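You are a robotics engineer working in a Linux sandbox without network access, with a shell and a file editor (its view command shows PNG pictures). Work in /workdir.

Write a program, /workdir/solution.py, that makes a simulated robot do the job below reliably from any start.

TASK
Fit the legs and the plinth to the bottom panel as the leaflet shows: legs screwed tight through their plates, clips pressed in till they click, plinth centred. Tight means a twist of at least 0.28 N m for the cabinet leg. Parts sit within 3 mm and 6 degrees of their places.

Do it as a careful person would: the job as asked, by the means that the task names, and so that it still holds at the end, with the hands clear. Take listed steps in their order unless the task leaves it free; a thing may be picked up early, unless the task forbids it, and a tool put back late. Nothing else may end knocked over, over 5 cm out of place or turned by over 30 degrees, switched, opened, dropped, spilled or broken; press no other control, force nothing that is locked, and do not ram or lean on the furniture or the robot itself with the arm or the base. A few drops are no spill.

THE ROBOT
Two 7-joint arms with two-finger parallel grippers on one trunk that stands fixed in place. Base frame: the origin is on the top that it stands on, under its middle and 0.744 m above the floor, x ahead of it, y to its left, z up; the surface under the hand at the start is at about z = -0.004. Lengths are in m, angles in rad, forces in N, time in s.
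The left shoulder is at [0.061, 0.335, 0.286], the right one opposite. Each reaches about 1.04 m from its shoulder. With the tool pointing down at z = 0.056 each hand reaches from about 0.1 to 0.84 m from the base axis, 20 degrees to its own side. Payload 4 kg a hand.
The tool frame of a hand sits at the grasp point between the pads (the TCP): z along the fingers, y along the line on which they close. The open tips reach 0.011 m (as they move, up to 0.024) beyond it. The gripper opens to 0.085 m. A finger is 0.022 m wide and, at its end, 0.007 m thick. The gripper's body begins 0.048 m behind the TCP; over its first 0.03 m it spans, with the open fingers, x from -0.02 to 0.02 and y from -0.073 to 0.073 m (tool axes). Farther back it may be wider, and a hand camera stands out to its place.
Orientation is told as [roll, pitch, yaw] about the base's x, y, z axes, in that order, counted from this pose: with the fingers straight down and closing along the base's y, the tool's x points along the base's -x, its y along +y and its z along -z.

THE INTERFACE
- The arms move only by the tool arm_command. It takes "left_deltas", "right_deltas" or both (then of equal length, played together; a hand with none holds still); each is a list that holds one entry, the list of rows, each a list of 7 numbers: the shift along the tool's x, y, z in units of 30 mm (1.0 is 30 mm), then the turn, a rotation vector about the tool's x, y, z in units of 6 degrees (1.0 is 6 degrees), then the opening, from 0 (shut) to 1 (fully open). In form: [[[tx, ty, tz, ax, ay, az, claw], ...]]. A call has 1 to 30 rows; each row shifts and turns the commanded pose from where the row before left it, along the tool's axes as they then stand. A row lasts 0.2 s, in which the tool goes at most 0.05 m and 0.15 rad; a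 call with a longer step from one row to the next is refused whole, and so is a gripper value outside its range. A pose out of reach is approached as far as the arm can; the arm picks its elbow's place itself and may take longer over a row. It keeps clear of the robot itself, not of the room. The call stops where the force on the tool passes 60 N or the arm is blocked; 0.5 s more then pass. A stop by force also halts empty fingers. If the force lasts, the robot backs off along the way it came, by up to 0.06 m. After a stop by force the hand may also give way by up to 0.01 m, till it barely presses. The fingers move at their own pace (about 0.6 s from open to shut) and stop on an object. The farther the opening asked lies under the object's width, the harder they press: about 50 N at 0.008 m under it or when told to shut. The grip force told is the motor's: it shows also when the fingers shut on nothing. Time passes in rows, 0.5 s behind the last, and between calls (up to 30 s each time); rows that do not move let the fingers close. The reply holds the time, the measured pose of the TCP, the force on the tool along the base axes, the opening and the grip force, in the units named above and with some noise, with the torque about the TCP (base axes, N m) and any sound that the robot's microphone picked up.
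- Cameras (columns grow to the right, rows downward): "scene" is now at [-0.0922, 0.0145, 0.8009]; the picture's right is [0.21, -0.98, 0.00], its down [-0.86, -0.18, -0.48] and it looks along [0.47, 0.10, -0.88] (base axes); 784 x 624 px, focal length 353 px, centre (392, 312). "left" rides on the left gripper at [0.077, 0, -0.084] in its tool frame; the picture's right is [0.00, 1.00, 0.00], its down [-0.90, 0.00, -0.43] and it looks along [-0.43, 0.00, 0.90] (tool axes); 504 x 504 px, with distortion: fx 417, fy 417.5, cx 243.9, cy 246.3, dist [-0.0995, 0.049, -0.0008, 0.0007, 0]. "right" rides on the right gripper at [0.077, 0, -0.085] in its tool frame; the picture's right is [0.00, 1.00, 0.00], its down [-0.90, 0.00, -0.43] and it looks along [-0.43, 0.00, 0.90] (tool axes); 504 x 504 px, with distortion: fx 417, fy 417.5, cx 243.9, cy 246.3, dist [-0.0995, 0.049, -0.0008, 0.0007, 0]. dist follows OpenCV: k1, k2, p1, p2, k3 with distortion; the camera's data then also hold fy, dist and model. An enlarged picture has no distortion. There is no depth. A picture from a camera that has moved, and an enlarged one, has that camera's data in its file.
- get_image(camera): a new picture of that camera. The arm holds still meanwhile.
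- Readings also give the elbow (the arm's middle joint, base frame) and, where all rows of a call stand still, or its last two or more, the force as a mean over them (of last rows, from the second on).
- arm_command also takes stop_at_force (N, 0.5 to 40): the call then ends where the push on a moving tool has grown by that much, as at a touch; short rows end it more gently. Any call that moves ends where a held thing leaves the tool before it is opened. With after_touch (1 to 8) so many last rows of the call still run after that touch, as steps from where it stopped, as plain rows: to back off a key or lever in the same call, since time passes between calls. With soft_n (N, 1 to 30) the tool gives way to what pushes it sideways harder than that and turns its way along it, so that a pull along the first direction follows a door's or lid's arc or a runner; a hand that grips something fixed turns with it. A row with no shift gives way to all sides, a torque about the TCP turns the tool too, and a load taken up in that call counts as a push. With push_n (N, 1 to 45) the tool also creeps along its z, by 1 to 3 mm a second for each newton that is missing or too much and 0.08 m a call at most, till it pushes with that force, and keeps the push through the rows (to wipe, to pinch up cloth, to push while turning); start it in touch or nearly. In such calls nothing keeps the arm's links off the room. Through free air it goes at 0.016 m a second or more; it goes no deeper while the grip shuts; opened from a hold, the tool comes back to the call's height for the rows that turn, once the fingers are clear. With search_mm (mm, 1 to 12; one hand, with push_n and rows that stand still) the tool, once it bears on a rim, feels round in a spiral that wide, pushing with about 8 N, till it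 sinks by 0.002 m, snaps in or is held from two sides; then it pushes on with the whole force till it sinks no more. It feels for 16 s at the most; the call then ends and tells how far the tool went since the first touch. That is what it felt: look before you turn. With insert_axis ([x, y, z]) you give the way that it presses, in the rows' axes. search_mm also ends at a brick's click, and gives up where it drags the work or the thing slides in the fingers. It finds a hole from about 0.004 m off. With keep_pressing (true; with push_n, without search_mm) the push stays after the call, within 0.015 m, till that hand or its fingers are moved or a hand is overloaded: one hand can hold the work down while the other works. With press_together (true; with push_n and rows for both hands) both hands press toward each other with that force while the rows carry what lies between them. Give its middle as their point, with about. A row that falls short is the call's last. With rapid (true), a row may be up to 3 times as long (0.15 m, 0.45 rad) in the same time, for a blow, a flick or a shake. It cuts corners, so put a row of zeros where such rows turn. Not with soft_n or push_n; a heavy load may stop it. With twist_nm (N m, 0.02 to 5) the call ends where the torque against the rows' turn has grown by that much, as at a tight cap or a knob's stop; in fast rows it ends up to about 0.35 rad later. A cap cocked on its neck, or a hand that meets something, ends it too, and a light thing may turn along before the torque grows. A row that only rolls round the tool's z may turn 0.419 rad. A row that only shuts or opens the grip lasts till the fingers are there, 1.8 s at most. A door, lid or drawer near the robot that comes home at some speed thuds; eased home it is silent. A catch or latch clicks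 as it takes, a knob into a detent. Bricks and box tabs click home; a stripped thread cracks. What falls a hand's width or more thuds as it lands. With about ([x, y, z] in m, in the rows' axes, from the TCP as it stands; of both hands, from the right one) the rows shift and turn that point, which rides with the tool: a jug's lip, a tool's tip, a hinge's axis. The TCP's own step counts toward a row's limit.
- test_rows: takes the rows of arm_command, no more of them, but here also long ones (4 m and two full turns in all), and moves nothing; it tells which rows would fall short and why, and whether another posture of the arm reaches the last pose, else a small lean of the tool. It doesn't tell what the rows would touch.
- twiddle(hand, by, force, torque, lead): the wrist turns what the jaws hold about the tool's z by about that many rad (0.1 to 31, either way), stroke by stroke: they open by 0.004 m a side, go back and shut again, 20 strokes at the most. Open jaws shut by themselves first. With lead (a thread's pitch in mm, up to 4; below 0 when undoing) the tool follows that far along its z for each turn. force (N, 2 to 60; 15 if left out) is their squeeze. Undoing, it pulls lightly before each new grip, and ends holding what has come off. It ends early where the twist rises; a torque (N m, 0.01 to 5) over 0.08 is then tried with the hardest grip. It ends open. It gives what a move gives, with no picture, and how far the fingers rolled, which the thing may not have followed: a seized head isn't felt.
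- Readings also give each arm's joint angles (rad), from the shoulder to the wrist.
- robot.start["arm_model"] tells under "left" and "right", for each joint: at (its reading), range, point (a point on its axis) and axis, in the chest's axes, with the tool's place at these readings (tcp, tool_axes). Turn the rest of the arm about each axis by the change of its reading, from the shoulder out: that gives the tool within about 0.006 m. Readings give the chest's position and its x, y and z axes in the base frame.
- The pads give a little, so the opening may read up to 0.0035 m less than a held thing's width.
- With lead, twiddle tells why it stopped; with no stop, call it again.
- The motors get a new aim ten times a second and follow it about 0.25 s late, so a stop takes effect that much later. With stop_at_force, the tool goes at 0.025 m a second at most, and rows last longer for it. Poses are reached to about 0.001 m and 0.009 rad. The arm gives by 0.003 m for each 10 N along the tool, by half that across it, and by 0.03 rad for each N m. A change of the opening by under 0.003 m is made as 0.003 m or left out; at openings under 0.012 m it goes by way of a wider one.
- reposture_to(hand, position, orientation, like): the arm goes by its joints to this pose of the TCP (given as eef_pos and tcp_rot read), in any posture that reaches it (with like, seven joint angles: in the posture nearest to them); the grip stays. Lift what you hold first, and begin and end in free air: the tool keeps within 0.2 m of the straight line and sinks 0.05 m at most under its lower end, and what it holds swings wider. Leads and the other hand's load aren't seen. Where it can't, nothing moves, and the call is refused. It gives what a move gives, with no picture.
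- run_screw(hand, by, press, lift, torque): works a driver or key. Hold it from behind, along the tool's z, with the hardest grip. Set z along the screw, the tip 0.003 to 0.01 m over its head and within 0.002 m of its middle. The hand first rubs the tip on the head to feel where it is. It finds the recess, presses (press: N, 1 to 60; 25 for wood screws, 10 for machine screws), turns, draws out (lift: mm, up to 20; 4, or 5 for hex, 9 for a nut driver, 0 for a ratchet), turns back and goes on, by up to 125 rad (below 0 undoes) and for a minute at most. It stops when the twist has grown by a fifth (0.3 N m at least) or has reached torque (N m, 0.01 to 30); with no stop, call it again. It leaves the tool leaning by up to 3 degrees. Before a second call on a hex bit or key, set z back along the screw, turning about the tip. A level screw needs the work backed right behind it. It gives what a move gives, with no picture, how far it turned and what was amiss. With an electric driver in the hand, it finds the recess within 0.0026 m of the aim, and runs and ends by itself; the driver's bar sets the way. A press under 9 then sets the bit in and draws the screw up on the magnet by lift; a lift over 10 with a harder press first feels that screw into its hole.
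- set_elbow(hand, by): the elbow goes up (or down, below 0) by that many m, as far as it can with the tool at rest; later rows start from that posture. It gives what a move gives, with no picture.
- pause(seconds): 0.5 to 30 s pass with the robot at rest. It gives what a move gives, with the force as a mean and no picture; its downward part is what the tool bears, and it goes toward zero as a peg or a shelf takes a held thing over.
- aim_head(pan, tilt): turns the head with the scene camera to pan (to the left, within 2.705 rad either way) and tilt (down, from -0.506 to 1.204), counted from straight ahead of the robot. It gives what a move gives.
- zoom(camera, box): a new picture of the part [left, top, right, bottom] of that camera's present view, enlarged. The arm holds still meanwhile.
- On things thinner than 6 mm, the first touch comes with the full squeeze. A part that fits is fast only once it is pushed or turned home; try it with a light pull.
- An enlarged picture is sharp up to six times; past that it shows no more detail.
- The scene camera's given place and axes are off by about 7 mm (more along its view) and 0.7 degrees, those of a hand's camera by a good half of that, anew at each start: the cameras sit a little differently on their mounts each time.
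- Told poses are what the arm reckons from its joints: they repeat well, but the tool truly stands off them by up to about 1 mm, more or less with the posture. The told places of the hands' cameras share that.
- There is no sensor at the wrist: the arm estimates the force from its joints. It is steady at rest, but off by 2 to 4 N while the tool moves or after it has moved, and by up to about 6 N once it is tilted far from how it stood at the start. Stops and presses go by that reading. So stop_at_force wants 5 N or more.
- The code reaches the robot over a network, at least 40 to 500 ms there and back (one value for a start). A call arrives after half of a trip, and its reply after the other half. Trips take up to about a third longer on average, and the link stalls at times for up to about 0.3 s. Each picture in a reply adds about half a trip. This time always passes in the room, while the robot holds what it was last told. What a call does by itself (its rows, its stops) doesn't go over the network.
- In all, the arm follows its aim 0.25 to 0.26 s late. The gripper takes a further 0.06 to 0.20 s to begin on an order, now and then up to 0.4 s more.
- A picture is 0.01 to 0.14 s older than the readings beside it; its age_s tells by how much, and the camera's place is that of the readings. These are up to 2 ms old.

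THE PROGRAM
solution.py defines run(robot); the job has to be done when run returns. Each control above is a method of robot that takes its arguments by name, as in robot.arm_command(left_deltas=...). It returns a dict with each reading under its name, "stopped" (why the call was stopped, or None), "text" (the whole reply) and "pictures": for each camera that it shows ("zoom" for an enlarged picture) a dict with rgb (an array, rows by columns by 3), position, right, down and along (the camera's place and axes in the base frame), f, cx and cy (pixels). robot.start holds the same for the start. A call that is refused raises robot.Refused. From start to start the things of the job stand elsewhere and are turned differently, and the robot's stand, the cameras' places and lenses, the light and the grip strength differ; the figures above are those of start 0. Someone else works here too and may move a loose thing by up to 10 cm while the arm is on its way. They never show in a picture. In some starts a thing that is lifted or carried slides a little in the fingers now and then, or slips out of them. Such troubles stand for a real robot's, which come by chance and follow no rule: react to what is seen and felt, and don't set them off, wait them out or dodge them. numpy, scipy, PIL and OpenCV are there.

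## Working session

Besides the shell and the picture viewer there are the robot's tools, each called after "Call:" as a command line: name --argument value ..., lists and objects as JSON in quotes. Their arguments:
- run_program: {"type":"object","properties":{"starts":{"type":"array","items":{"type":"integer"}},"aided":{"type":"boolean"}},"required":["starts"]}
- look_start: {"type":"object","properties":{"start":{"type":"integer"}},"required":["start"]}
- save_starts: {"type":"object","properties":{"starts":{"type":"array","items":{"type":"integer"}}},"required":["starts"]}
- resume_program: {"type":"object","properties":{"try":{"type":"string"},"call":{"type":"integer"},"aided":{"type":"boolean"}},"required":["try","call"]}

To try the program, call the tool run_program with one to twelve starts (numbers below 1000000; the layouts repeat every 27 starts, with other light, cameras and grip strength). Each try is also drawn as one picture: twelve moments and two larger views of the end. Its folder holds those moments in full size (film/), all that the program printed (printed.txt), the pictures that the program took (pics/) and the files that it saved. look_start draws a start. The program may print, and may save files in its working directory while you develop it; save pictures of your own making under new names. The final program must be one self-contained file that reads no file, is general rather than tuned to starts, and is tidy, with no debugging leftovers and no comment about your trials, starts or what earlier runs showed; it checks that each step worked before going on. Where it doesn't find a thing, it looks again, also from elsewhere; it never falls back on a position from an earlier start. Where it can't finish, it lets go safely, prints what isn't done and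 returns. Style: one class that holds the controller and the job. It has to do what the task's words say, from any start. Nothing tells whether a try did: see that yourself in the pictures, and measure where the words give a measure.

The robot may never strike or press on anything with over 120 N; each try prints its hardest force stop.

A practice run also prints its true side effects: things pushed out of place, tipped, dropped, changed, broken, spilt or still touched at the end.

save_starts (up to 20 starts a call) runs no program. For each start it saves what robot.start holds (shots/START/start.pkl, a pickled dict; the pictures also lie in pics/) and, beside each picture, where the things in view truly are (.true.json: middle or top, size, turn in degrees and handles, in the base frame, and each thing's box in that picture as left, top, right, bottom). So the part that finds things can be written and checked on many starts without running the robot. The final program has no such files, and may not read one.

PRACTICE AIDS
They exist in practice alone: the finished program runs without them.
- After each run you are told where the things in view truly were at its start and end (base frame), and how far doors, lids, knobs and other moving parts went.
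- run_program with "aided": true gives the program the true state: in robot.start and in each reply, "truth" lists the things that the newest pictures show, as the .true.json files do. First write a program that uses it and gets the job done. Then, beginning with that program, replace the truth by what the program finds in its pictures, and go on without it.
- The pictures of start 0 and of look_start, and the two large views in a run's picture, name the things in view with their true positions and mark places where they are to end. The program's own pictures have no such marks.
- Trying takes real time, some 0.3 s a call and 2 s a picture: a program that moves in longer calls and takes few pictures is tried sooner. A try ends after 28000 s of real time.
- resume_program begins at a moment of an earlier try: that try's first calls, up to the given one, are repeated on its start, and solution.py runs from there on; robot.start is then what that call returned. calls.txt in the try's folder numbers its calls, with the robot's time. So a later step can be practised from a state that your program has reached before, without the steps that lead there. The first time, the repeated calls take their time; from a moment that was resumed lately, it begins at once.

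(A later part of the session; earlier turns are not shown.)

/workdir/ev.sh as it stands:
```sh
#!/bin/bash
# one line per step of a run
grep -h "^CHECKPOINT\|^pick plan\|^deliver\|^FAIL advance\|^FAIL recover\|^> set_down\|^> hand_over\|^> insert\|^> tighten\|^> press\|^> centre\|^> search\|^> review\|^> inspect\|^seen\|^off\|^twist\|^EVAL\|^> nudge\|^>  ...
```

```bash
cd /workdir && sed -n 228,600p src/n_job.py
```

```text
        lying = shift((self.top - apply(lying, shape.corners)[:, 2].min()) * Z) @ lying
        return np.array([shift(spot) @ turn(Z, yaw) @ lying for spot in chosen for yaw in np.arange(12) * np.pi / 6])

    def entries(self, kind):
        """The poses in which a part can be put in, and their added costs: a clip also goes in when it leans a little."""
        leans = np.array([0, 0.055, -0.055] if kind == "clip" else [0])
        seats = self.panel.pose @ self.free_seats(kind)
        return np.vstack(seats[:, None] @ turn(X, leans)), np.tile(40 * np.abs(leans), len(seats))

    def seating_costs(self, kind):
        """By hand and grasp, the cost of putting a part straight into a free seat."""
        poses, extra = self.entries(kind)
        return (self.grasp_table(kind, poses, GRASPS[kind].final, 0.003) + extra[:, None, None]).min(0)

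    def look_ahead(self, part):
        """What it costs to seat the part, with new grips on the way: from each hand's grasps, and from where it may be laid."""
        stages = part.home[None] if part.kind == "plinth" else self.staging_poses(part, RESTING[part.kind][0])
        grasps, held = GRASPS[part.kind], self.seating_costs(part.kind)
        handling = self.grasp_table(part.kind, stages, True, 0.007)
        for _ in range(3):
            laid = (handling + held + grasps.cost).min((1, 2)) + 4
            passed = (passing_table(part.kind) + (held + grasps.cost)[::-1, None]).min(2)
            held = np.minimum(np.minimum(held, passed), (handling + laid[:, None, None]).min(0))
        return SimpleNamespace(held=held, stages=stages, laid=laid)

    def plan_pick(self, part):
        """The way to take the part that costs least, with all that follows till it is seated."""
        self.map_obstacles(part)
        grasps, ways, part.home, part.ahead = GRASPS[part.kind], SAME_WAYS[part.kind], part.pose, None

        def cheapest(onward, limit):
            best = None
            for (play, vector, extra), (h, hand) in itertools.product(APPROACHES, enumerate(HANDS)):
                if extra + (onward[h] + grasps.cost).min() >= limit:
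                    continue
                turned = askew(grasps, vector)
                costs, over = self.grasp_costs(hand, part.pose @ ways, turned, onward[h] < limit, play)
                costs += grasps.cost + self.effort(hand, over) + extra + onward[h]
                i, g = np.unravel_index(costs.argmin(), costs.shape)
                if costs[i, g] < limit:
                    limit = costs[i, g]
                    best = SimpleNamespace(hand=hand, grasp=turned.pose[g], settled=grasps.pose[g], width=grasps.width[g],
                                           final=grasps.final[g], same=ways[i], play=play, over=over[i, g])
                    best.note = (hand, '%.1f of %.1f' % (limit - onward[h, g], limit), 'w%.0f' % (grasps.width[g] * 1e3), vector, show(grasps.pose[g] @ FINGERS_DOWN))  # DEV
            return best

        plan = cheapest(self.seating_costs(part.kind), 5)
        if plan is None:
            part.ahead = self.look_ahead(part)
            plan = cheapest(part.ahead.held, np.inf)
        if plan is None:
            raise RuntimeError(f"no way to take the {part.kind} to a seat")
        log('pick plan', *plan.note)
        return plan

    def plan_placing(self, hand, poses, extra):
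        """Of the poses, each with its extra cost, the one that the held part is best brought to."""
        held, ways = self.held[hand], SAME_WAYS[self.held[hand].kind]
        grasp = SimpleNamespace(pose=inverse(held.pose)[None], width=np.array([self.gap(hand)]))
        costs, over = self.grasp_costs(hand, poses[:, None] @ ways, grasp, True, 0.003, 0.001)
        costs = (costs + self.effort(hand, over))[..., 0] + np.reshape(extra, (-1, 1))
        k, i = np.unravel_index(costs.argmin(), costs.shape)
        return SimpleNamespace(cost=costs[k, i], hand=hand, goal=poses[k] @ ways[i], over=over[k, i, 0], grasp=grasp.pose[0])

    def plan_unloading(self, hand, extra=0):
        """A way to put the held part on the bench just as it lies in the fingers."""
        held = self.held[hand]
        return self.plan_placing(hand, shift(0.008 * Z) @ self.staging_poses(held, FINGERS_DOWN @ held.pose), extra)

    def plan_meeting(self, giver, grasp, width):
        """The postures in which the hands best meet in the air, for the other to take the held part by that grasp."""
        held, taker = self.held[giver], other_hand(giver)
        given, shoulders = inverse(held.pose), [self.arm[hand].points[0] * [1, 1, 0] for hand in (giver, taker)]
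        across = unit(given[:3, 2] - grasp[:3, 2])
        aside = unit(np.cross(across, given[:3, 2] + 0.01 * given[:3, 0]))
        level = np.eye(4)
        level[:3, :3] = across, aside, np.cross(across, aside)
        spots = self.bench_spots(0.08)
        spots = spots[np.argsort(length(spots - 0.38 * X))[:20]]
        spots = np.vstack([spots + (self.top + height) * Z for height in (0.14, 0.22, 0.32)])
        yaw, pitch, roll = block((0, 0.6, -0.6), (0, 0.5, -0.5), (0, 0.6, -0.6, 1.2, -1.2)).T
        turns = turn(Z, heading(shoulders[1] - shoulders[0]) + yaw) @ turn(Y, pitch) @ turn(X, roll) @ level
        poses = (shift(spots)[:, None] @ turns @ shift(-place_of(grasp))).reshape(-1, 4, 4)
        costs, postures = 3 * poses[:, 2, 3], []
        stops = shift(np.outer([0, HOVER], -Z))
        for hand, path, balls in ((giver, given @ stops, self.load_balls(giver)), (taker, grasp @ stops[::-1], hand_balls(0.085))):
            over, cost = self.best_posture(hand, poses[:, None] @ path)
            costs += cost + self.effort(hand, over) + np.where(self.hand_gap(balls, poses @ path[0]) > 0.035, 0, np.inf)
            postures.append(over)
        for k in np.argsort(costs)[:min(np.isfinite(costs).sum(), 30)]:
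            ours = self.moving_balls(giver, postures[0][k][None], self.load_balls(giver))
            theirs = self.moving_balls(taker, postures[1][k][None], gripping_balls(width, 0.007))
            if ball_gap(ours, theirs[0])[0] > 0.024:
                return SimpleNamespace(cost=costs[k], hand=taker, settled=grasp, width=width, play=0.007,
                                       offer=postures[0][k], over=postures[1][k])
        return None

    def plan_passing(self, giver, limit):
        """The best hand-over of the held part, if there is one that costs less than the limit."""
        held, grasps = self.held[giver], GRASPS[self.held[giver].kind]
        costs = (passing_costs(held.kind, inverse(held.pose), self.gap(giver)) + grasps.cost + self.doubt()
                 + held.ahead.held[HANDS.index(other_hand(giver))])
        takers, options = SAME_WAYS[held.kind][:, None] @ grasps.pose, []
        while costs.min() < limit and len(options) < 2:
            i, g = np.unravel_index(costs.argmin(), costs.shape)
            plan = self.plan_meeting(giver, takers[i, g], grasps.width[g])
            if plan:
                plan.cost, plan.final = plan.cost + costs[i, g], grasps.final[g]
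                options.append(plan)
            costs[(takers[..., :3, :3] * takers[i, g, :3, :3]).sum((2, 3)) > 2.6] = np.inf
        return min(options, key=lambda option: option.cost, default=None)

    def find_holds(self, part, grasps, play, move=np.eye(4)):
        """The ways, easiest first, to put a hand to a seated part, which is then to stay or to be pushed along that move.

        Jaws that face the move can stay slack, so that they put no twist on the part.
        """
        self.map_obstacles(part)
        ways, holds = SAME_WAYS[part.kind], []
        jaws = (part.pose @ ways[:, None] @ grasps.pose)[..., :3, 1]
        aslant = length(np.cross(jaws, unit(place_of(move @ part.pose - part.pose))))
        openings = (grasps.width + SLACK) * (aslant < 0.55)
        for hand in HANDS:
            costs, over = self.grasp_costs(hand, np.array([part.pose, move @ part.pose])[:, None] @ ways, grasps, True, play)
            costs = costs.mean(0) + grasps.cost + self.effort(hand, over[0]) + 12 * aslant.clip(0, 0.55) ** 2
            holds += [SimpleNamespace(cost=costs[i, g], hand=hand, part=part, grasp=grasps.pose[g], width=grasps.width[g],
                                      same=ways[i], play=play, over=over[0, i, g], opening=openings[i, g])
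                      for i, g in np.argwhere(costs < np.inf)]
        self.map_obstacles()
        return sorted(holds, key=lambda hold: hold.cost)

    def plan_touch(self, part, grasps, play):
        holds = self.find_holds(part, grasps, play)
        if not holds:
            raise RuntimeError(f"the {part.kind} is out of reach")
        return holds[0]

    def holding_balls(self, holds):
        """For each of one hand's holds, the balls that the arm fills while it hovers and while it holds."""
        balls = hand_balls(holds[0].width + 2 * holds[0].play)
        balls = self.moving_balls(holds[0].hand, np.array([hold.over for hold in holds]), balls[balls[:, 3] > 0.01])
        return np.concatenate([balls, balls - [0, 0, HOVER, 0]], 1)

    def clip_strain(self, panel):
        """With the panel in that pose, what it costs to reach the worst of the clips' free seats."""
        now, count = self.panel.pose, len(self.free_seats("clip"))
        if not count:
            return 0
        self.move_panel(panel)
        self.map_obstacles()
        poses, extra = self.entries("clip")
        costs = self.grasp_table("clip", poses, GRASPS["clip"].final, 0.003).min((1, 2)) + extra
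        self.move_panel(now)
        return costs.reshape(count, -1).min(1).max()

    def plan_panel_shift(self):
        """A short slide of the panel over free bench that gives more room at the clips' seats, if there is one."""
        now, shape = self.panel.pose, SHAPES["panel"]
        least, best = self.clip_strain(now) - 0.5, None
        steps = grid(0.0451, 0.0451, 0.0451, step=0.005)
        ways = np.array([now @ shift(share * steps * [1, 1, 0]) @ turn(Z, 5 * share * steps[:, 2]) for share in (0, 0.5, 1)])
        self.map_obstacles(self.panel, *(thing for thing in self.things if thing.seat is not None))
        gaps = self.field[..., 0][cell_of(apply(ways, shape.edge[shape.edge[:, 2] < -0.015][::2]))]
        strayed = inverse(self.panel.home) @ ways[2]
        free = (gaps >= gaps[0].clip(0, 12)).all((0, 2)) & (length(place_of(strayed)) < 0.0451) & (strayed[:, 0, 0] > 0.95)
        columns = np.array([arm.points[0, :2] for arm in self.arm.values()] + [MAST_BALLS[0, :2]])
        room = length(apply(ways[2], place_of(self.free_seats("clip")))[..., None, :2] - columns).min((1, 2))
        for k in np.flatnonzero(free)[np.argsort((0.2 * length(steps) - room.clip(0, 0.17))[free])[:40]]:
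            strain = self.clip_strain(ways[2, k]) + 20 * length(steps[k])
            if strain < least:
                least, best = strain, ways[2, k] @ inverse(now)
        log('shift', least, best is not None and show(inverse(now) @ best @ now))
        return best

    def plan_sliding(self, move):
        """Both hands' holds on two of the legs, clear of each other, for sliding the panel by that move."""
        holds = [hold for leg in self.seated("leg") for hold in self.find_holds(leg, LEG_HOLDS, 0.007, move)]
        lefts, rights = ([hold for hold in holds if hold.hand == hand] for hand in HANDS)
        options = []
        if lefts and rights:
            balls, costs = self.holding_balls(rights), np.array([hold.cost for hold in rights])
            for left in sorted(lefts, key=lambda hold: hold.cost)[::len(lefts) // 60 + 1]:
                total = left.cost + costs + crowding(ball_gap(balls, self.holding_balls([left])[0]))
                options.append((total.min(), left, rights[total.argmin()]))
        cost, *pair = min(options, key=lambda option: option[0], default=(np.inf,))
        if cost == np.inf:
            raise RuntimeError("no way to slide the panel with both hands")
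        log('slide %.1f' % cost, length(middle(pair[0].part) - middle(pair[1].part)))
        return pair

    def plan_tightening(self, leg):
        """One hand's strokes about the leg, and the other's hold on another leg, clear of each other."""
        drag = leg.pose @ turn(Z, -0.005) @ inverse(leg.pose)
        holds = [hold for other in self.seated("leg") if other is not leg
                 for hold in self.find_holds(other, LEG_HOLDS, 0.007, drag)]
        for hold in holds:
            hold.cost += 1 / length(middle(hold.part) - middle(leg))
        ways, balls, options = SAME_WAYS["leg"], hand_balls(TWISTS.width[0] + 0.014), []
        self.map_obstacles(leg)
        for hand, arc in itertools.product(HANDS, (1.2, 0.8, 0.45)):
            helps = [hold for hold in holds if hold.hand != hand]
            if not helps:
                continue
            helper, helping = self.holding_balls(helps), np.array([hold.cost for hold in helps])
            middles = (leg.pose @ ways[:, None] @ TWISTS.pose).reshape(-1, 4, 4)
            swings = leg.pose @ turn(Z, arc * np.array([0, 0.5, 1, 0.5, 0, -0.5, -1])) @ inverse(leg.pose)
            paths = np.concatenate([lifted(middles, HOVER)[:, None], swings @ middles[:, None]], 1)
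            over, costs = self.best_posture(hand, paths)
            gaps = self.hand_gap(balls, paths.reshape(-1, 4, 4)).reshape(len(paths), -1).min(1)
            costs += np.where(gaps > 0.008, 0, np.inf) + np.tile(TWISTS.cost, len(ways)) + 1.5 / arc + self.effort(hand, over)
            for k in np.argsort(costs)[:min(np.isfinite(costs).sum(), 40)]:
                if options and costs[k] + helping.min() > min(option[0] for option in options):
                    break
                postures = solve_posture(self.arm[hand], np.repeat(paths[k], 3, 0), np.tile([-0.3, 0, 0.3], len(paths[k])))[0]
                swept = np.vstack([*link_balls(forward(self.arm[hand], np.vstack([postures, over[k]]))[0]),
                                   *carried_balls(balls[balls[:, 3] > 0.01], paths[k])])
                total = helping + crowding(ball_gap(helper, swept))
                i, g = divmod(k, len(TWISTS.cost))
                stroke = SimpleNamespace(hand=hand, part=leg, grasp=TWISTS.pose[g], width=TWISTS.width[g], same=ways[i],
                                         play=0.007, over=over[k], arc=arc)
                options.append((costs[k] + total.min(), stroke, helps[total.argmin()]))
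        self.map_obstacles()
        cost, stroke, hold = min(options, key=lambda option: option[0], default=(np.inf, None, None))
        if cost == np.inf:
            raise RuntimeError("no way to hold the panel and turn the leg")
        log('twist %.1f' % cost, stroke.hand, stroke.arc, show(stroke.grasp @ FINGERS_DOWN), 'hold', show(hold.grasp @ FINGERS_DOWN), length(middle(hold.part) - middle(leg)))
        return stroke, hold

    # ------------------------------------------------------------ picking and placing

    def look_at(self, hand, kind, pose):
        """A close view of a part from a hand's camera."""
        corners = apply(pose, SHAPES[kind].corners)
        return self.look(hand, np.vstack(corners + 0.006 * np.vstack([np.eye(3), -np.eye(3)])[:, None]))

    def hover(self, plan, alone=True):
        """Open the fingers as far as the plan says and bring them over their goal."""
        self.grip(plan.hand, plan.width + 2 * plan.play)
        self.go(plan.hand, plan.over, alone)

    def reach_for(self, part, plan):
        """From the hover, see that the part is still there and lower the open fingers round it."""
        hand, seen, views = plan.hand, make_thing(part.kind, part.pose @ plan.same, share=0), []
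        for height in (0.035, 0):
            least = max(0.3 - 0.03 * min(self.mishaps, 4), 0.62 * seen.share)
            views += self.without_others([self.look_at(hand, part.kind, seen.pose)], part)
            seen = refit(part.kind, seen.pose, SHOVES, views, SLIDING)
            log('before grasp', show(inverse(part.pose @ plan.same) @ seen.pose), '%.2f' % seen.share)
            if seen.share < least:
                self.panel.share *= part.seat is None
                raise RuntimeError(f"the {part.kind} has been moved")
            if height:
                self.glide(hand, lifted(seen.pose @ plan.grasp, height))
        goal = seen.pose @ plan.grasp
        if self.line(hand, goal, 0.004, stop_at_force=9) and length(place_of(goal) - place_of(self.tool(hand))) > 0.004:
            raise RuntimeError(f"the fingers met something beside the {part.kind}")

    def take_hold(self, plan):
        self.grip(plan.hand, 0)
        if abs(self.gap(plan.hand) - plan.width) > 0.005:
            raise RuntimeError("the fingers did not close on the part")

    def note_held(self, part, plan):
        part.pose, part.grasp, part.final = inverse(plan.settled), plan.settled, plan.final
        part.share, part.waited = 1.0, False
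        self.held = {plan.hand: part, other_hand(plan.hand): None}

    def pick(self, kind):
        """Pick up a loose part of the kind, or one that is in the way, by a grasp from which it can reach a seat."""
        if not self.loose(kind):
            self.search(kind)
        part = max(self.in_the_way() or self.loose(kind), key=lambda part: min(part.merit, 0.8) - 0.1 * part.tries
                   - 0.05 * length(middle(part) - middle(self.panel)))
        part.tries = max(part.tries, 0) + 1
        self.inspect(part)
        if part.seat is not None:
            return
        plan = self.plan_pick(part)
        self.map_obstacles()
        self.hover(plan)
        self.reach_for(part, plan)
        self.take_hold(plan)
        self.forget(part)
        skin, up = apply(part.pose, SHAPES[kind].skin), 0.08 * Z
        self.note_held(part, plan)
        for leg in self.seated("leg"):
            away = min((skin - middle(leg)) * [1, 1, 0], key=length)
            if length(away) < 0.024:
                self.glide(plan.hand, shift(0.01 * unit(away) + 0.012 * Z) @ self.tool(plan.hand), 0.005)
        self.glide(plan.hand, shift(up) @ self.tool(plan.hand), 0.02)

    def see_held(self, hand):
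        """Measure how the part lies in the fingers; it may have slid, swivelled or rolled between the pads."""
        held, tool = self.held[hand], self.tool(hand)
        if self.gap(hand) < 0.004:
            raise RuntimeError(f"the {held.kind} has slipped out")
        part = make_thing(held.kind, tool @ shift(-place_of(held.pose @ held.grasp) * Y) @ held.pose)
        views = self.without_others([self.look_at(hand, held.kind, part.pose)], part)
        nudges = tool @ SLIPS @ inverse(tool)
        if held.kind == "plate":
            nudges = np.vstack([nudges, part.pose @ SPINS @ inverse(part.pose)])
        maps = [prepared(view, self.bench, [*self.things, part]) for view in views if held.kind != "plinth"]
        seen = refit(held.kind, part.pose, nudges, views, NEARLY, maps)
        if seen.share < min(0.7, held.share - 0.04):
            wide = refit(held.kind, part.pose, tool @ SLIDES @ inverse(tool), views, NEARLY, maps)
            seen = wide if wide.merit > seen.merit + 0.03 and wide.share > 0.45 else seen
        log('in hand', show(inverse(part.pose) @ seen.pose), '%.2f' % seen.share)
        held.pose, held.share = inverse(tool) @ seen.pose if seen.share > HELD_SHARE else held.pose, seen.share

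    def arrive(self, hand, posture):
        """Carry the held part to a posture; returns whether it still lies in the fingers as it did."""
        before = self.held[hand].pose
        self.go(hand, posture)
        self.see_held(hand)
        slide = self.held[hand].pose @ inverse(before)
        return length(place_of(slide)) < 0.003 and length(turn_of(slide)) < 0.07

    def insert(self, plan):
        """Lower the held part into its seat. Where it meets the rim, lift it and try a little aside."""
        hand, held, seat = plan.hand, self.held[plan.hand], inverse(self.panel.pose) @ plan.goal
        if not self.arrive(hand, plan.over):
            return
        views = [self.look(hand)]
        if held.kind == "plinth":
            self.glide(hand, shift(0.03 * self.panel.pose[:3, 1] + 0.03 * Z) @ self.tool(hand))
        else:
            self.line(hand, shift((DEPTH[held.kind] + 0.022) * Z) @ plan.goal @ plan.grasp, 0.005, stop_at_force=8)
        if not self.locate_panel([*views, self.look(hand)], FLOATING) and not held.waited:
            held.waited = True
            raise RuntimeError("the panel is not where it was")
        clicks, over = self.clicks, shift((DEPTH[held.kind] + 0.005) * Z)
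        for miss in MISSES[held.kind]:
            goal = self.panel.pose @ seat @ miss @ inverse(held.pose)
            if held.kind == "plinth":
                self.glide(hand, shift((self.tool(hand) - goal)[2, 3] * Z) @ goal)
            self.glide(hand, over @ goal, 0.015)
            self.glide(hand, over @ goal)
            bias = self.force(hand)
            self.line(hand, shift((PROUD[held.kind] - 0.006) * Z) @ goal, 0.0015, stop_at_force=7)
            if held.kind == "plinth":
                self.bed_down(hand, bias)
            log('SHORT', (place_of(self.tool(hand)) - place_of(goal)) * 1e3)
            self.see_held(hand)
            off = inverse(self.panel.pose @ seat) @ self.tool(hand) @ held.pose
            log('off', show(off))
            if -0.007 < off[2, 3] < PROUD[held.kind] + 0.4 * DEPTH[held.kind] and off[2, 2] > np.cos(0.08):
                if held.kind == "clip":
                    self.push_home(hand, bias, clicks)
                self.release(hand)
                held.seat, held.tries = self.nearest_seat(held.kind, self.panel.pose @ seat), 0
                held.fast = held.kind == "clip" and self.clicks > clicks
                self.move_panel(self.panel.pose)
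                return
            self.glide(hand, shift((over[2, 3] - off[2, 3]) * Z) @ self.tool(hand), 0.01)
            self.see_held(hand)
        held.final, self.panel.share = held.kind == "plinth", 0
        raise RuntimeError(f"the {held.kind} does not go in")

    def set_down(self, plan):
        if not self.arrive(plan.hand, plan.over):
            return
        goal = plan.goal @ inverse(self.held[plan.hand].pose)
        if not self.line(plan.hand, shift(0.03 * Z) @ goal, 0.005, stop_at_force=8):
            self.line(plan.hand, shift(-0.002 * Z) @ goal, 0.003, stop_at_force=6)
        self.release(plan.hand)

    def hand_over(self, plan):
        """Pass the held part, in the air, to the other hand."""
        taker, giver = plan.hand, other_hand(plan.hand)
        if not self.arrive(giver, plan.offer):
            return
        self.hover(plan, alone=False)
        self.see_held(giver)
```

```bash
cd /workdir && cat dev/trace.py dev/res.py dev/full.py; cat tr.sh; ./ev.sh 038_start86 | tail -42 | cut -c1-200
```

```text
# ======== dev tracing
import builtins as _b, time as _time, pickle as _pickle
np.set_printoptions(precision=4,suppress=True,linewidth=170)
def show(T): return 'p=(%.1f %.1f %.1f) r=(%.1f %.1f %.1f)'%(*place_of(T)*1e3,*np.degrees(turn_of(T)))
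_LOG=open('trace.txt','w',buffering=1); _T0=_time.time(); _VIEWS=open('views.pkl','wb'); _N=[0]
def log(*a): print(*a,file=_LOG)
_call=PlinthBaseJob.call
def _traced(self,name,**k):
    t=_time.time(); c0=self.state.get('clock')
    h=k.get('hand') or ('left' if 'left_deltas' in k else 'right' if 'right_deltas' in k else None)
    q0=self.posture(h) if h else None
    try: r=_call(self,name,**k)
    except RuntimeError as e: log('   REFUSED',name,e,{a:np.round(b,3) if isinstance(b,list) else b for a,b in k.items() if 'deltas' not in a}); raise
    _N[0]+=1
    if h and name!='test_rows':
        extra={a:b for a,b in k.items() if 'deltas' not in a and a not in('hand','position','orientation','like')}
        if 'like' in k: extra='dq %.2f off %.2f q %s'%(np.abs(q0-k['like']).max(),np.abs(self.posture(h)-k['like']).max(),np.round(self.posture(h),2))
        news={a:b for a,b in r.items() if not a.startswith(('left','right','chest','head','hardest','stops so')) and a not in('text','pictures','truth','clock','stopped')}
        log('   #%d t=%.1f(+%.1f) real %.0f(+%.1f)'%(_N[0],r['clock'],r['clock']-c0,_time.time()-_T0,_time.time()-t),name[:9],h[0],'p',r[h+'_eef_pos'],'F',r[h+'_force'],'T',r[h+'_wrist_torque'],'w',r[h+'_opening'],r[h+'_grasp_force'],extra or '',('STOP '+r['stopped']) if r['stopped'] else '',news or '')
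    return r
PlinthBaseJob.call=_traced
_look=PlinthBaseJob.look; _NV=[0]
def _tlook(self,camera,*a,**k):
    v=_look(self,camera,*a,**k); import sys,glob
    v.n=_NV[0]; _NV[0]+=1
    d={a:b for a,b in vars(v).items() if a not in('colour','rgb','blind','soft')}
    d.update(blind=cv2.imencode('.png',v.blind)[1],file=max(glob.glob('pics/*_zoom.png'),key=lambda f:int(f[5:].split('_')[0])),camera=camera,why=[n for n in (sys._getframe(i).f_code.co_name for i in (1,2,3,4)) if n not in('_l2','_tlook','<listcomp>','<genexpr>')][0],truth=self.state.get('truth'),
             state={a:b for a,b in self.state.items() if a.startswith(('left_','right_','clock'))},bench=self.bench,top=self.top,mount=dict(self.mount),told=dict(self.told_mount),
             parts=[dict(vars(p)) for p in self.things],held={h:(dict(vars(x)) if x else None) for h,x in self.held.items()})
    _pickle.dump(d,_VIEWS); _VIEWS.flush()
    log('   view',v.n,camera,d['why'],d['file'])
    return v
PlinthBaseJob.look=_tlook
def _watch(name):
    f=getattr(PlinthBaseJob,name)
    def g(self,*a,**k):
        t=_time.process_time(); log('>',name,*[np.round(x,3) if isinstance(x,np.ndarray) and x.ndim==1 else (x.kind,np.round(place_of(x.pose),3)) if hasattr(x,'kind') else x if isinstance(x,(str,int,float)) else '' for x in a])
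        try: return f(self,*a,**k)
        except RuntimeError as e: log('FAIL',name,e); raise
        except Exception as e:
            import traceback
            log('FAIL',name,'BUG',repr(e))
            if name in('advance','recover','stand_clear'): log(traceback.format_exc()); _b.print('BUG',repr(e))
            raise
    setattr(PlinthBaseJob,name,g)
for _n in ('scan','make_room','inspect','pick','set_down','tighten','insert','press','centre','review','search','recover','plan_pick','advance','deliver','hand_over','stand_clear','shift_panel'):
    if hasattr(PlinthBaseJob,_n): _watch(_n)
def checkpoint(j,tag=''):
    d={a:b for a,b in vars(j).items() if a not in('robot','field','first','state')}
    d['first']={c:SimpleNamespace(pose=v.pose,f=v.f,centre=v.centre,size=v.size) for c,v in j.first.items()}
    d['state']={a:b for a,b in j.state.items() if a!='pictures'}; d['heights']=cv2.imencode('.png',(j.heights*1e4).astype(np.uint16))[1]
    _pickle.dump(d,open('ck_%d.pkl'%_N[0],'wb')); log('CHECKPOINT',_N[0],tag)
def restore(robot,run,n):
    j=PlinthBaseJob.__new__(PlinthBaseJob); vars(j).update(_pickle.load(open('/workdir/runs/%s/ck_%d.pkl'%(run,n),'rb')))
    j.heights=cv2.imdecode(j.heights,-1).astype(np.float32)*1e-4
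    j.robot=robot; j.state.update(robot.start); j.map_obstacles(); _N[0]=n
    return j
def evaluate(j):
    tr=j.state.get('truth')
    if not tr: return
    P=[t for t in tr if t['name']=='bottom panel']
    if not P: return print('EVAL no panel in view')
    P=P[0]; T=shift(P['centre'])@turn(Z,np.radians(P['yaw']))@shift(0.008*Z)
    if T[:3,0]@j.panel.pose[:3,0]<0: T=T@turn(Z,np.pi)
    out=''
    for name,kind in (('leg plate','plate'),('cabinet leg','leg'),('plinth clip','clip'),('plinth board','plinth')):
        C=np.array([t['centre'] for t in tr if t['name']==name] or [(9,9,9)]); C=apply(inverse(T),C)
        E=np.array([min(C-place_of(s,middle_of(SHAPES[kind])),key=length) for s in SEATS[kind]])*1e3
        out+=' %s xy%.1f z%.0f'%(kind,length(E[:,:2]).max(),np.abs(E[:,2]).max())
    print('EVAL',out); log('EVAL',out)
def run(robot):
    def _off(l):
        s=_pickle.load(open('/workdir/runs/%s/ck_%s.pkl'%tuple(l),'rb'))['state']
        return sum(np.abs(np.array(s[h+'_joint angles'])-robot.start[h+'_joint angles']).sum() for h in HANDS)
    run,n=min((l.split() for l in open('/workdir/tmp/resume.txt') if l.strip()),key=_off)
    j=restore(robot,run,int(n))
    for a,b in dict(mishaps=0,sprung=0,reviewed={'panel','plate','leg'},random=np.random.default_rng(0)).items(): vars(j).setdefault(a,b)
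    for p in j.things+[h for h in j.held.values() if h]:
        for a,b in vars(make_thing(p.kind,p.pose)).items(): vars(p).setdefault(a,b)
    _ck=checkpoint; _c=[0]; lim=int(open('/workdir/tmp/limit.txt').read())
    def ck2(j,tag=''):
        _ck(j,tag); _c[0]+=1
        if _c[0]>lim and tag!='end': raise KeyboardInterrupt
    globals()['checkpoint']=ck2
    try: j.work()
    except KeyboardInterrupt: print('limit')
    pass; checkpoint(j,'end'); evaluate(j)
def run(robot):
    j=PlinthBaseJob(robot); j.work(); checkpoint(j,'end'); evaluate(j)
import builtins as _b
def print(*a,**k):
    if 'file' in k or not str(a[0]).startswith('Trying again'): _b.print(*a,**k)
#!/bin/bash
# tr.sh run from to : trace between two checkpoints
sed -n "/^CHECKPOINT $2 /,/^CHECKPOINT $3 /p" /workdir/runs/$1/trace.txt | sed -E 's/ real [0-9]*\([^)]*\)//; s/ T \[[^]]*\]//; s/t=[0-9.]*\([^)]*\)//; s/arm_comma //; s/\{.stop_at_force.: ([0-9]*)\}/s\1/; s/STOP stopped[^:]*: (the force on the tool changed by as much as was asked)?/STOP /; s/; the comm.*//; s/ pics.*//; s/^ *//; s/, / /g' | cut -c1-${4:-130} | grep -v "^> \|reposture l p\|reposture r p"
246 plate insert (-1.0 -0.7 -1.2)
260 plate review
267 plate
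267 plate
267 plate
267 plate
267 leg @0.031,0.097 0.54/0.81 pick r 2.2/2.2
287 leg insert (-2.0 -0.5 4.2)
300 leg @0.31,-0.198 0.64/0.91 pick l 1.0/1.0
320 leg insert (-0.2 -0.7 4.2)
333 leg @0.162,-0.135 0.55/0.85 pick l 1.5/1.5
351 leg insert (-1.0 0.8 3.3)
364 leg @0.409,0.005 0.48/0.74 pick l 1.1/5.2
381 leg [inf 4 None] set_down
389 leg @0.613,0.428 0.49/0.70 pick l 0.2/0.2
404 leg insert (0.2 -0.4 2.8)
418 leg review
425 leg tighten 1.8 right 1.2
520 leg tighten 2.4 left 1.2
598 leg tighten 4.8 left 0.8
701 leg tighten 4.7 right 0.8
806 clip shift_panel
833 clip @0.275,0.615 0.68/1.17 pick l 4.1/13.3
847 clip [inf 13 9] hand_over
859 clip insert
865 clip insert (0.3 0.8 4.2) (-0.6 0.1 1.1)
892 clip @0.451,0.707 0.74/1.23 pick l 0.7/10.3
909 clip [inf 14 10] hand_over
920 clip insert (-0.4 1.2 6.4) (-0.3 -0.0 1.7)
951 clip review
960 clip press !! the clip is out of reach
960 clip press !! the clip did not click
981 clip review
988 clip press !! the clip is out of reach
988 clip press
1010 plinth @0.4,0.24 0.68/1.20 pick l 1.8/2.3
1025 plinth insert (-1.4 0.2 -4.3)
1043 plinth review
1050 plinth centre
1065 plinth review
1072 plinth centre
1072 end EVAL  plate xy1.3 z1 leg xy1.4 z1 clip xy0.7 z1 plinth xy0.8 1.7 right 1.2 1.8 left 1.2 5.8 left 0.45
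```

```bash
cd /workdir && cat src/g_grasps.py; ./tr.sh 038_start86 920 1010 230
```

```text
# ---------------------------------------------------------------- grasps and seats

def make_grasps(rows):
    """Grasps from rows of: the point gripped (mm), the jaws' turn, the tilt about them, width, cost, fit for fitting."""
    points, jaws, tilt, width, cost, final = map(np.array, zip(*rows))
    back = (0.009 - finger_reach(width * 1e-3))[:, None] * Z
    poses = shift(points * 1e-3) @ turn(np.radians(jaws)) @ turn(Y, np.radians(tilt)) @ FINGERS_DOWN @ shift(back)
    return SimpleNamespace(pose=poses, width=width * 1e-3, cost=cost, final=final)


# A positive tilt leans the hand so that its camera is on top.
GRASPS = {
    "plate": make_grasps(
        [((0, 0, 13.3 + 4 * np.cos(np.radians(tilt)) + 6 * abs(np.sin(np.radians(tilt)))), bearing * Z, tilt, 34,
          abs(tilt - 10) / 60 + 0.8 * max(np.cos(np.radians(bearing)) + 0.3, 0), -30 <= tilt <= 60)
         for bearing in range(0, 360, 15) for tilt in (-80, -30, -15, 0, 15, 30, 45, 60, 80)]
        + [((0, 0, 3), bearing * Z, tilt, 48, 1.5, False)
           for bearing in (-40, 0, 40, 140, 180, 220) for tilt in range(90, 271, 30)]),
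    "leg": make_grasps(
        [((0, 0, 57), 0 * Z, tilt, 41.4, abs(tilt + 35) / 100, -50 <= tilt <= -10) for tilt in range(-130, 131, 10)]
        + [((0, 0, 22), 0 * Z, tilt, 30, 1.5, False) for tilt in (-120, -90, -60, 60, 90, 120, 140)]
        + [((0, 0, -14), 0 * Z, tilt, 7.8, 2.5, False) for tilt in (-120, -90, 90, 120, 140)]
        + [((0, -14.5, 32), 90 * X, 0, 64, 3, False), ((0, 14.5, 32), -90 * X, 0, 64, 3, False)]),
    "clip": make_grasps(
        [(place_of(turn(Z, np.radians(bearing)) @ turn(Y, np.radians(tilt)), out * Z) + 12 * Z, bearing * Z, tilt, width,
          out / 10 + 0.5 * (tilt < 0), -45 <= tilt <= 65)
         for bearing, width in ((90, 34), (0, 19)) for tilt in range(-180, 180, 10) for out in (3, 6.5, 10)]
        + [(place_of(turn(X, np.radians(roll)) @ turn(Y, np.radians(tilt)), 3 * Z) + 8.5 * Z, roll * X, tilt, 31, 2, False)
           for roll in (-90, 90) for tilt in range(-90, 90, 15)]),
    "plinth": make_grasps(
        [((x, 0, 60), 0 * Z, tilt, 10, abs(x) / 60 + abs(tilt) / 40, True)
         for x in (-60, -30, 0, 30, 60) for tilt in (-30, -15, 0, 15, 30, 45)]
        + [((x, -out - tilt / 8, 38), 90 * X, tilt, 76, out / 3 + abs(x) / 60, False)
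           for x in range(-120, 121, 30) for tilt in (0, 20) for out in (6, 9)]),
}
LEG_HOLDS = make_grasps([((0, 0, 57), 0 * Z, tilt, 41.4, abs(tilt) / 100, True) for tilt in range(-70, 71, 10)])
TWISTS = make_grasps([((0, 0, 52), 0 * Z, tilt, 41.4, abs(tilt) / 12, True) for tilt in (0, -10, 10, -20, 20, 30)])
CLIP_HOLDS = make_grasps([((0, 0, 17), bearing * Z, tilt, width, abs(tilt) / 30 + bearing / 90, True)
                          for bearing, width in ((0, 19), (90, 34)) for tilt in range(-40, 61, 10)])
PRESSES = make_grasps([((0, 0, 40.5 + abs(tilt) / 6), bearing * Z, tilt, 0, abs(bearing - 90) / 60 + abs(tilt) / 8, True)
                       for bearing in (45, 70, 90, 110, 135) for tilt in (0, -8, 8, -16, 16, 24)])
# How a part may be approached: the play beside each finger, the hand's turn out of line, and the added cost.
APPROACHES = ([(0.007, 0 * X, 0), (0.0025, 0 * X, 1)]
              + [(0.005, vector, 6) for vector in grid(0.26, 0, 0.26, step=0.25) if vector.any()])
SAME_WAYS = {"plate": turn(Z, [0]), "leg": turn(Z, np.arange(24) * np.pi / 12),
             "clip": turn(Z, [0, np.pi]), "plinth": turn(Z, [0, np.pi])}
SEATS = {"plate": shift(SOCKETS) @ turn(Z, np.pi * (SOCKETS[:, 0] < 0)), "leg": shift(SOCKETS + 0.02 * Z),
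         "clip": shift(CLIP_SEATS), "plinth": shift([CLIP_SEATS.mean(0) + 0.004 * Z])}
# How far a part goes into its seat, and how far it still stands out before it is made fast.
DEPTH = {"plate": 0.008, "leg": 0.032, "clip": 0.007, "plinth": 0.02}
PROUD = {"plate": 0.0, "leg": 0.004, "clip": 0.001, "plinth": 0.0}
# The offsets from its seat at which a part is tried, one after the other.
AROUND = shift(lathe([(0.0015, 0), (0.003, 0)], sides=6))
MISSES = {"plate": [*turn(Z, [0, 0, 0.05, -0.05]), *AROUND[:6]], "leg": [*turn(Z, [0, 0]), *AROUND],
          "clip": [*turn(Z, [0, 0]), *AROUND], "plinth": shift(np.outer([0, 1, -1, 2, -2, 3, -3, 4, -4], 0.0007 * Y))}


def lifted(tools, height):
    """The tool poses, raised along the way up between the jaws."""
    jaws = tools[..., :3, 1]
    return shift(height * unit(Z - jaws * jaws[..., 2:])) @ tools


def askew(grasps, vector):
    """The grasps, turned about the middle between the pads; a light part comes round as the fingers shut."""
    pads = shift(np.outer(finger_reach(grasps.width) - 0.009, Z))
    return SimpleNamespace(**{**vars(grasps), "pose": grasps.pose @ pads @ turn(vector) @ inverse(pads)})


def rolled_level(pose):
    """A leg's pose, turned about its own axis till its y is level."""
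    return pose @ turn(Z, np.arctan2(pose[2, 1], pose[2, 0]))


def gripping_balls(width, play):
    """The hand's balls, with the fingers both open by the play and shut on that width."""
    return np.vstack([hand_balls(min(width + 2 * play, FULL_OPENING)), hand_balls(width)[PAD_BALLS]])


def crowding(apart):
    """The cost of working with that gap between the arms."""
    return np.where(apart > 0.025, 25 * (0.08 - apart).clip(0), np.inf)


def passing_costs(kind, tool, width):
    """While one hand holds a part (tool: its pose on the part), the cost of the other's grasps, each way round."""
    grasps = GRASPS[kind]
    takers = SAME_WAYS[kind][:, None] @ grasps.pose
    facing, gap = takers[..., :3, 2] @ tool[:3, 2], np.zeros(takers.shape[:2])
    giver = carried_balls(gripping_balls(width, 0.007), tool)
    for width in np.unique(grasps.width):
        some = (facing < 0.35) & (grasps.width == width)
        if some.any():
            gap[some] = ball_gap(carried_balls(gripping_balls(width, 0.007), takers[some]), giver)
    return np.where(gap > 0.003, 250 * (0.007 - gap).clip(0), np.inf) + 0.5 * np.abs(facing + 0.2) + 4.5


@functools.cache
def passing_table(kind):
    """The cost of a hand-over from each grasp to each other."""
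    return np.array([passing_costs(kind, *grasp).min(0) for grasp in zip(GRASPS[kind].pose, GRASPS[kind].width)])
CHECKPOINT 920 clip
view 214 right look_at
in hand p=(0.4 -0.4 0.6) r=(-0.8 -0.1 0.0) 0.81
view 215 right look_at
in hand p=(-0.4 -0.8 0.1) r=(-0.3 -0.3 0.1) 0.76
view 216 right insert
#927  r p [0.194 0.3713 0.0676] F [0.4 1.0 0.4] w 0.0189 55.6 s8  
view 217 right insert
panel p=(0.0 -0.3 -0.9) r=(0.0 -0.0 0.2) 0.93
#929  r p [0.192 0.3727 0.0499] F [1.0 -0.2 0.6] w 0.0189 56.0   
#930  r p [0.1923 0.3732 0.0504] F [0.8 -0.1 0.4] w 0.0189 55.5   
#931  r p [0.1919 0.3718 0.0446] F [0.2 -0.8 1.5] w 0.0189 55.7 s7 STOP 
SHORT [-0.295  -0.5136  6.8293]
view 218 right look_at
in hand p=(0.3 -0.1 -0.4) r=(0.1 -0.1 0.0) 0.79
off p=(-0.4 1.2 6.4) r=(0.3 0.1 0.1)
#933  r p [0.192 0.3721 0.0504] F [0.1 -0.4 0.6] w 0.0189 55.7   
view 219 right look_at
in hand p=(-0.1 -0.2 -0.0) r=(0.0 0.2 0.0) 0.82
#935  r p [0.1922 0.3717 0.0501] F [0.0 0.0 1.1] w 0.0189 55.7   
#936  r p [0.1929 0.3726 0.0501] F [-0.1 -0.1 0.7] w 0.0189 56.1   
#937  r p [0.1929 0.3718 0.0399] F [-0.1 0.1 2.3] w 0.0189 55.7 s7 STOP 
SHORT [ 0.2227 -0.2567  1.8049]
view 220 right look_at
in hand p=(-0.2 -0.0 -0.2) r=(0.3 0.2 -0.1) 0.80
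off p=(-0.3 -0.0 1.7) r=(0.4 -0.0 0.0)
#939  r p [0.193 0.3721 0.0398] F [-0.4 -2.6 7.2] w 0.0189 55.5   
#940  r p [0.193 0.3722 0.0397] F [-0.5 -1.8 9.7] w 0.0189 56.0   
#941  r p [0.1932 0.3722 0.0389] F [-0.9 -3.8 13.1] w 0.0189 55.6   
#942  r p [0.1932 0.3725 0.0388] F [-0.6 -4.8 17.2] w 0.0189 55.7   
#943  r p [0.1932 0.3723 0.0387] F [-0.4 -3.9 19.6] w 0.0189 55.2   
#944  r p [0.1932 0.3722 0.0385] F [-0.7 -3.8 23.7] w 0.0189 56.1   
#945  r p [0.1931 0.372 0.0384] F [-0.4 -4.4 27.0] w 0.0189 55.8   
#946  r p [0.1931 0.372 0.0384] F [-0.8 -4.1 30.1] w 0.0189 55.9   
#947  r p [0.1931 0.3719 0.0384] F [-1.4 -4.6 34.4] w 0.0189 55.6   
#948  r p [0.193 0.3719 0.0384] F [-1.2 -5.3 37.7] w 0.0189 55.8   
#949  r p [0.1926 0.3713 0.0393] F [-0.2 -3.5 6.1] w 0.0189 55.7  STOP the arm was blocked
#950  r p [0.1926 0.3713 0.0384] F [0.3 -0.5 1.2] w 0.0256 0.0   
#951  r p [0.1978 0.3703 0.1124] F [0.1 0.6 0.1] w 0.0256 0.0   
CHECKPOINT 951 clip
#955  l p [0.27 0.3572 0.2791] F [0.8 0.7 -0.7] w 0.0848 0.1   
view 221 left scan
#957  l p [0.2265 0.333 0.2769] F [1.4 0.7 -3.0] w 0.0848 0.0   
view 222 left scan
#959  l p [0.2954 0.3136 0.2761] F [-0.7 -0.4 -0.5] w 0.0848 0.0   
view 223 left scan
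panel p=(-0.1 0.7 2.4) r=(0.0 -0.0 -0.2) 0.84
review clip p=(0.1 -0.2 -0.0) r=(0.0 0.0 -0.8) 0.55
review clip p=(-0.5 -0.4 -0.0) r=(0.0 -0.0 0.6) 0.51
CHECKPOINT 960 clip
FAIL press the clip is out of reach
FAIL advance the clip is out of reach
CHECKPOINT 960 clip
#961  r p [0.3519 0.1265 0.9443] F [-0.5 -2.0 -2.2] w 0.0 45.0   
view 224 right look_at
before grasp p=(-1.5 -0.2 -0.0) r=(0.0 0.0 0.3) 0.68
#965  r p [0.1948 0.3759 0.1005] F [-0.5 1.0 0.0] w 0.0 45.4   
view 225 right look_at
before grasp p=(-1.4 -0.2 -0.0) r=(0.0 0.0 0.4) 0.70
#967  r p [0.1933 0.3775 0.0661] F [-1.7 0.1 1.2] w 0.0 44.6 s9  
#968  r p [0.1938 0.3778 0.0567] F [-1.2 -0.2 5.0] w 0.0 45.4 s6  
#969  r p [0.1939 0.3781 0.0565] F [-2.0 -1.1 8.5] w 0.0 46.1   
#970  r p [0.194 0.3781 0.0564] F [-2.4 -2.9 12.3] w 0.0 45.7   
#971  r p [0.1942 0.378 0.0562] F [-2.0 -4.4 16.8] w 0.0 45.5   
#972  r p [0.195 0.3779 0.0556] F [-1.6 -5.1 20.3] w 0.0 45.1   
#973  r p [0.1954 0.3772 0.0554] F [-1.3 -2.7 22.4] w 0.0 45.8   
#974  r p [0.1958 0.3773 0.0553] F [-1.7 -4.1 26.3] w 0.0 46.1   
#975  r p [0.1958 0.3772 0.0552] F [-1.1 -4.5 30.0] w 0.0 46.1   
#976  r p [0.1958 0.3772 0.0552] F [-1.4 -3.3 32.7] w 0.0 46.0   
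#977  r p [0.1959 0.3771 0.0552] F [-2.0 -4.0 37.1] w 0.0 45.3   
#978  r p [0.1959 0.377 0.0552] F [-2.5 -3.7 40.0] w 0.0 46.0   
#979  r p [0.1959 0.3766 0.0573] F [-1.7 -0.7 4.5] w 0.0 45.3  STOP the arm was blocked
#980  r p [0.1959 0.3764 0.0569] F [-1.0 0.7 0.9] w 0.008 0.1   
#981  r p [0.1936 0.3748 0.1294] F [-1.3 -1.1 0.2] w 0.008 0.1   
FAIL press the clip did not click
FAIL advance the clip did not click
CHECKPOINT 981 clip
view 226 left scan
#985  l p [0.2277 0.3329 0.28] F [-0.9 0.3 0.1] w 0.0848 0.1   
view 227 left scan
#987  l p [0.2969 0.3138 0.2776] F [-0.6 -0.3 -1.8] w 0.0848 0.2   
view 228 left scan
panel p=(0.1 0.1 0.0) r=(0.0 -0.0 -0.0) 0.82
review clip p=(0.1 -0.1 -0.0) r=(0.0 0.0 -0.7) 0.53
review clip p=(-0.8 -0.4 -0.0) r=(0.0 -0.0 0.4) 0.50
CHECKPOINT 988 clip
FAIL press the clip is out of reach
FAIL advance the clip is out of reach
CHECKPOINT 988 clip
#989  r p [0.4478 0.0717 0.4965] F [-1.1 0.5 -0.9] w 0.0 45.2   
view 229 right look_at
before grasp p=(-1.3 -0.4 -0.0) r=(0.0 0.0 0.4) 0.68
#993  r p [0.1956 0.3776 0.1044] F [-0.2 -0.2 1.3] w 0.0 44.4   
view 230 right look_at
before grasp p=(-0.9 -0.0 -0.0) r=(0.0 -0.0 0.5) 0.70
#995  r p [0.1938 0.377 0.0631] F [-0.1 -0.4 0.4] w 0.0 44.5 s9  
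#996  r p [0.1941 0.3768 0.0567] F [-0.1 -0.4 2.2] w 0.0 45.8 s6 STOP 
#997  r p [0.1943 0.3765 0.0566] F [-0.6 -1.0 5.2] w 0.0 45.7   
#998  r p [0.1939 0.3772 0.0565] F [-1.2 -1.7 9.7] w 0.0 45.7   
#999  r p [0.1939 0.3774 0.0563] F [-1.6 -3.7 13.4] w 0.0 46.4   
#1000  r p [0.1938 0.3772 0.0562] F [-1.0 -3.2 16.4] w 0.0 45.7   
#1001  r p [0.1947 0.377 0.0556] F [0.1 -4.1 19.9] w 0.0 46.1   
#1002  r p [0.1955 0.3767 0.0554] F [0.1 -4.5 23.4] w 0.0 46.3   
#1003  r p [0.1955 0.3767 0.0553] F [-0.1 -5.1 27.1] w 0.0 45.8   
#1004  r p [0.1956 0.3766 0.0553] F [-0.3 -4.9 29.8] w 0.0 46.1   
#1005  r p [0.1956 0.3764 0.0553] F [0.2 -2.9 33.1] w 0.0 46.0   
#1006  r p [0.1957 0.3765 0.0552] F [-0.3 -5.0 37.2] w 0.0 45.8   
#1007  r p [0.1957 0.3764 0.0552] F [-0.8 -5.8 41.6] w 0.0 45.8   
#1008  r p [0.1953 0.3754 0.057] F [-1.4 -2.1 5.5] w 0.0 45.0  STOP the arm was blocked
#1009  r p [0.1952 0.3752 0.0568] F [0.3 0.0 1.3] w 0.008 0.0   
#1010  r p [0.1928 0.3743 0.1301] F [-0.6 0.6 0.3] w 0.008 0.0   
CHECKPOINT 1010 plinth
```

```bash
cd /workdir && grep -n "#949 \|#948 \|#979 \|#1008 " runs/038_start86/trace.txt | cut -c1-400; sed -n '945,950p' runs/038_start86/calls.txt | cut -c1-300; ./tr.sh 038_start86 865 892 160 | tail -22; grep -h "arm was blocked" runs/0[23]*/trace.txt | sed -E 's/ real [0-9]*\([^)]*\)//; s/ T \[[^]]*\]//' | cut -c1-170 | head -30; grep -c "arm was blocked" runs/0[23]*/trace.txt | grep -v ":0"
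```

```text
1420:   #948 t=1939.9(+1.3) real 2175(+2.6) arm_comma r p [0.193, 0.3719, 0.0384] F [-1.2, -5.3, 37.7] T [-0.4, 0.08, 0.15] w 0.0189 55.8   
1421:   #949 t=1941.7(+1.8) real 2179(+3.7) arm_comma r p [0.1926, 0.3713, 0.0393] F [-0.2, -3.5, 6.1] T [-0.18, 0.13, 0.04] w 0.0189 55.7  STOP stopped in row 2 (right hand): the arm was blocked; the commanded pose is now the measured one {'stopped in row 2 (right hand)': 'the arm was blocked; the commanded pose is now the measured one'}
1471:   #979 t=1997.4(+1.8) real 2235(+3.7) arm_comma r p [0.1959, 0.3766, 0.0573] F [-1.7, -0.7, 4.5] T [-0.17, -0.14, -0.03] w 0.0 45.3  STOP stopped in row 2 (right hand): the arm was blocked; the commanded pose is now the measured one {'stopped in row 2 (right hand)': 'the arm was blocked; the commanded pose is now the measured one'}
1523:   #1008 t=2044.2(+1.8) real 2289(+3.7) arm_comma r p [0.1953, 0.3754, 0.057] F [-1.4, -2.1, 5.5] T [-0.11, 0.03, 0.05] w 0.0 45.0  STOP stopped in row 2 (right hand): the arm was blocked; the commanded pose is now the measured one {'stopped in row 2 (right hand)': 'the arm was blocked; the commanded pose is now the measured one'}
945 1936.0 s arm_command
946 1937.3 s arm_command
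947 1938.6 s arm_command
948 1939.9 s arm_command
949 1941.7 s arm_command
950 1943.4 s arm_command
#876  r p [0.1782 0.2793 0.0577] F [-2.1 -0.2 0.3] w 0.0189 55.2   
view 204 right look_at
in hand p=(1.7 0.3 2.5) r=(-0.0 0.4 0.1) 0.83
#878  r p [0.1785 0.2774 0.0541] F [-2.4 -0.3 0.9] w 0.0189 56.1   
#879  r p [0.1787 0.2773 0.0559] F [-2.0 -0.3 0.6] w 0.0189 55.9   
#880  r p [0.178 0.2773 0.0447] F [-2.5 -0.9 3.5] w 0.0189 55.5 s7 STOP 
SHORT [-0.203   0.1227  1.761 ]
view 205 right look_at
in hand p=(-0.7 -0.1 -0.7) r=(-0.0 0.0 0.1) 0.79
off p=(-0.6 0.1 1.1) r=(0.2 0.0 -0.1)
#882  r p [0.1779 0.2775 0.0446] F [-2.8 -2.4 7.7] w 0.0189 56.1   
#883  r p [0.1777 0.2775 0.0443] F [-3.2 -2.9 13.0] w 0.0189 55.9   
#884  r p [0.1776 0.2771 0.0437] F [-3.0 -4.2 17.4] w 0.0189 56.0   
#885  r p [0.1776 0.277 0.0436] F [-2.7 -4.7 21.6] w 0.0189 55.8   
#886  r p [0.1776 0.2769 0.0435] F [-3.0 -4.0 25.4] w 0.0189 55.9   
#887  r p [0.1776 0.2768 0.0434] F [-3.5 -4.6 30.7] w 0.0189 56.0   
#888  r p [0.1775 0.2767 0.0431] F [-3.2 -5.8 34.9] w 0.0189 56.0   
#889  r p [0.1774 0.2765 0.0432] F [-3.1 -4.9 39.7] w 0.0189 55.4   
#890  r p [0.1766 0.2766 0.0419] F [-3.2 -4.2 41.8] w 0.0191 55.0   {'heard': 'snap'}
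#891  r p [0.1764 0.2756 0.0419] F [-1.2 0.6 2.7] w 0.0256 0.1   
#892  r p [0.1809 0.2676 0.0881] F [0.1 0.4 -0.4] w 0.026 0.1   
CHECKPOINT 892 clip
   #495 t=1155.2(+2.4) arm_comma l p [0.2656, -0.5676, 0.0224] F [-4.8, -4.3, -2.6] w 0.0416 95.6  STOP stopped in row 4 (left hand): the arm was blocked; the commanded p
FAIL pick stopped in row 4 (left hand): the arm was blocked; the commanded pose is now the measured one
FAIL advance stopped in row 4 (left hand): the arm was blocked; the commanded pose is now the measured one
   #823 t=1664.7(+3.0) reposture r p [0.4563, -0.2797, 0.1651] F [2.6, -1.6, -1.3] w 0.0327 0.1 dq 0.92 off 0.20 q [-0.36  0.94 -0.01  1.44 -0.64  1.69  0.58] STOP stoppe
FAIL hand_over stopped (right hand): the arm was blocked; the commanded pose is now the measured one
FAIL deliver stopped (right hand): the arm was blocked; the commanded pose is now the measured one
FAIL advance stopped (right hand): the arm was blocked; the commanded pose is now the measured one
   #768 t=1547.6(+1.6) arm_comma r p [0.1891, 0.3726, 0.0363] F [0.5, -1.2, 1.5] w 0.0189 67.0  STOP stopped in row 2 (right hand): the arm was blocked; the commanded pos
   #745 t=1575.0(+1.8) arm_comma r p [0.3255, 0.4504, 0.0456] F [-3.3, -2.1, 1.7] w 0.0187 59.1  STOP stopped in row 2 (right hand): the arm was blocked; the commanded po
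   #949 t=1941.7(+1.8) arm_comma r p [0.1926, 0.3713, 0.0393] F [-0.2, -3.5, 6.1] w 0.0189 55.7  STOP stopped in row 2 (right hand): the arm was blocked; the commanded po
   #979 t=1997.4(+1.8) arm_comma r p [0.1959, 0.3766, 0.0573] F [-1.7, -0.7, 4.5] w 0.0 45.3  STOP stopped in row 2 (right hand): the arm was blocked; the commanded pose 
   #1008 t=2044.2(+1.8) arm_comma r p [0.1953, 0.3754, 0.057] F [-1.4, -2.1, 5.5] w 0.0 45.0  STOP stopped in row 2 (right hand): the arm was blocked; the commanded pose 
runs/023_start3/trace.txt:3
runs/025_start31/trace.txt:4
runs/025_start32/trace.txt:1
runs/031_start49/trace.txt:1
runs/038_start86/trace.txt:3
```

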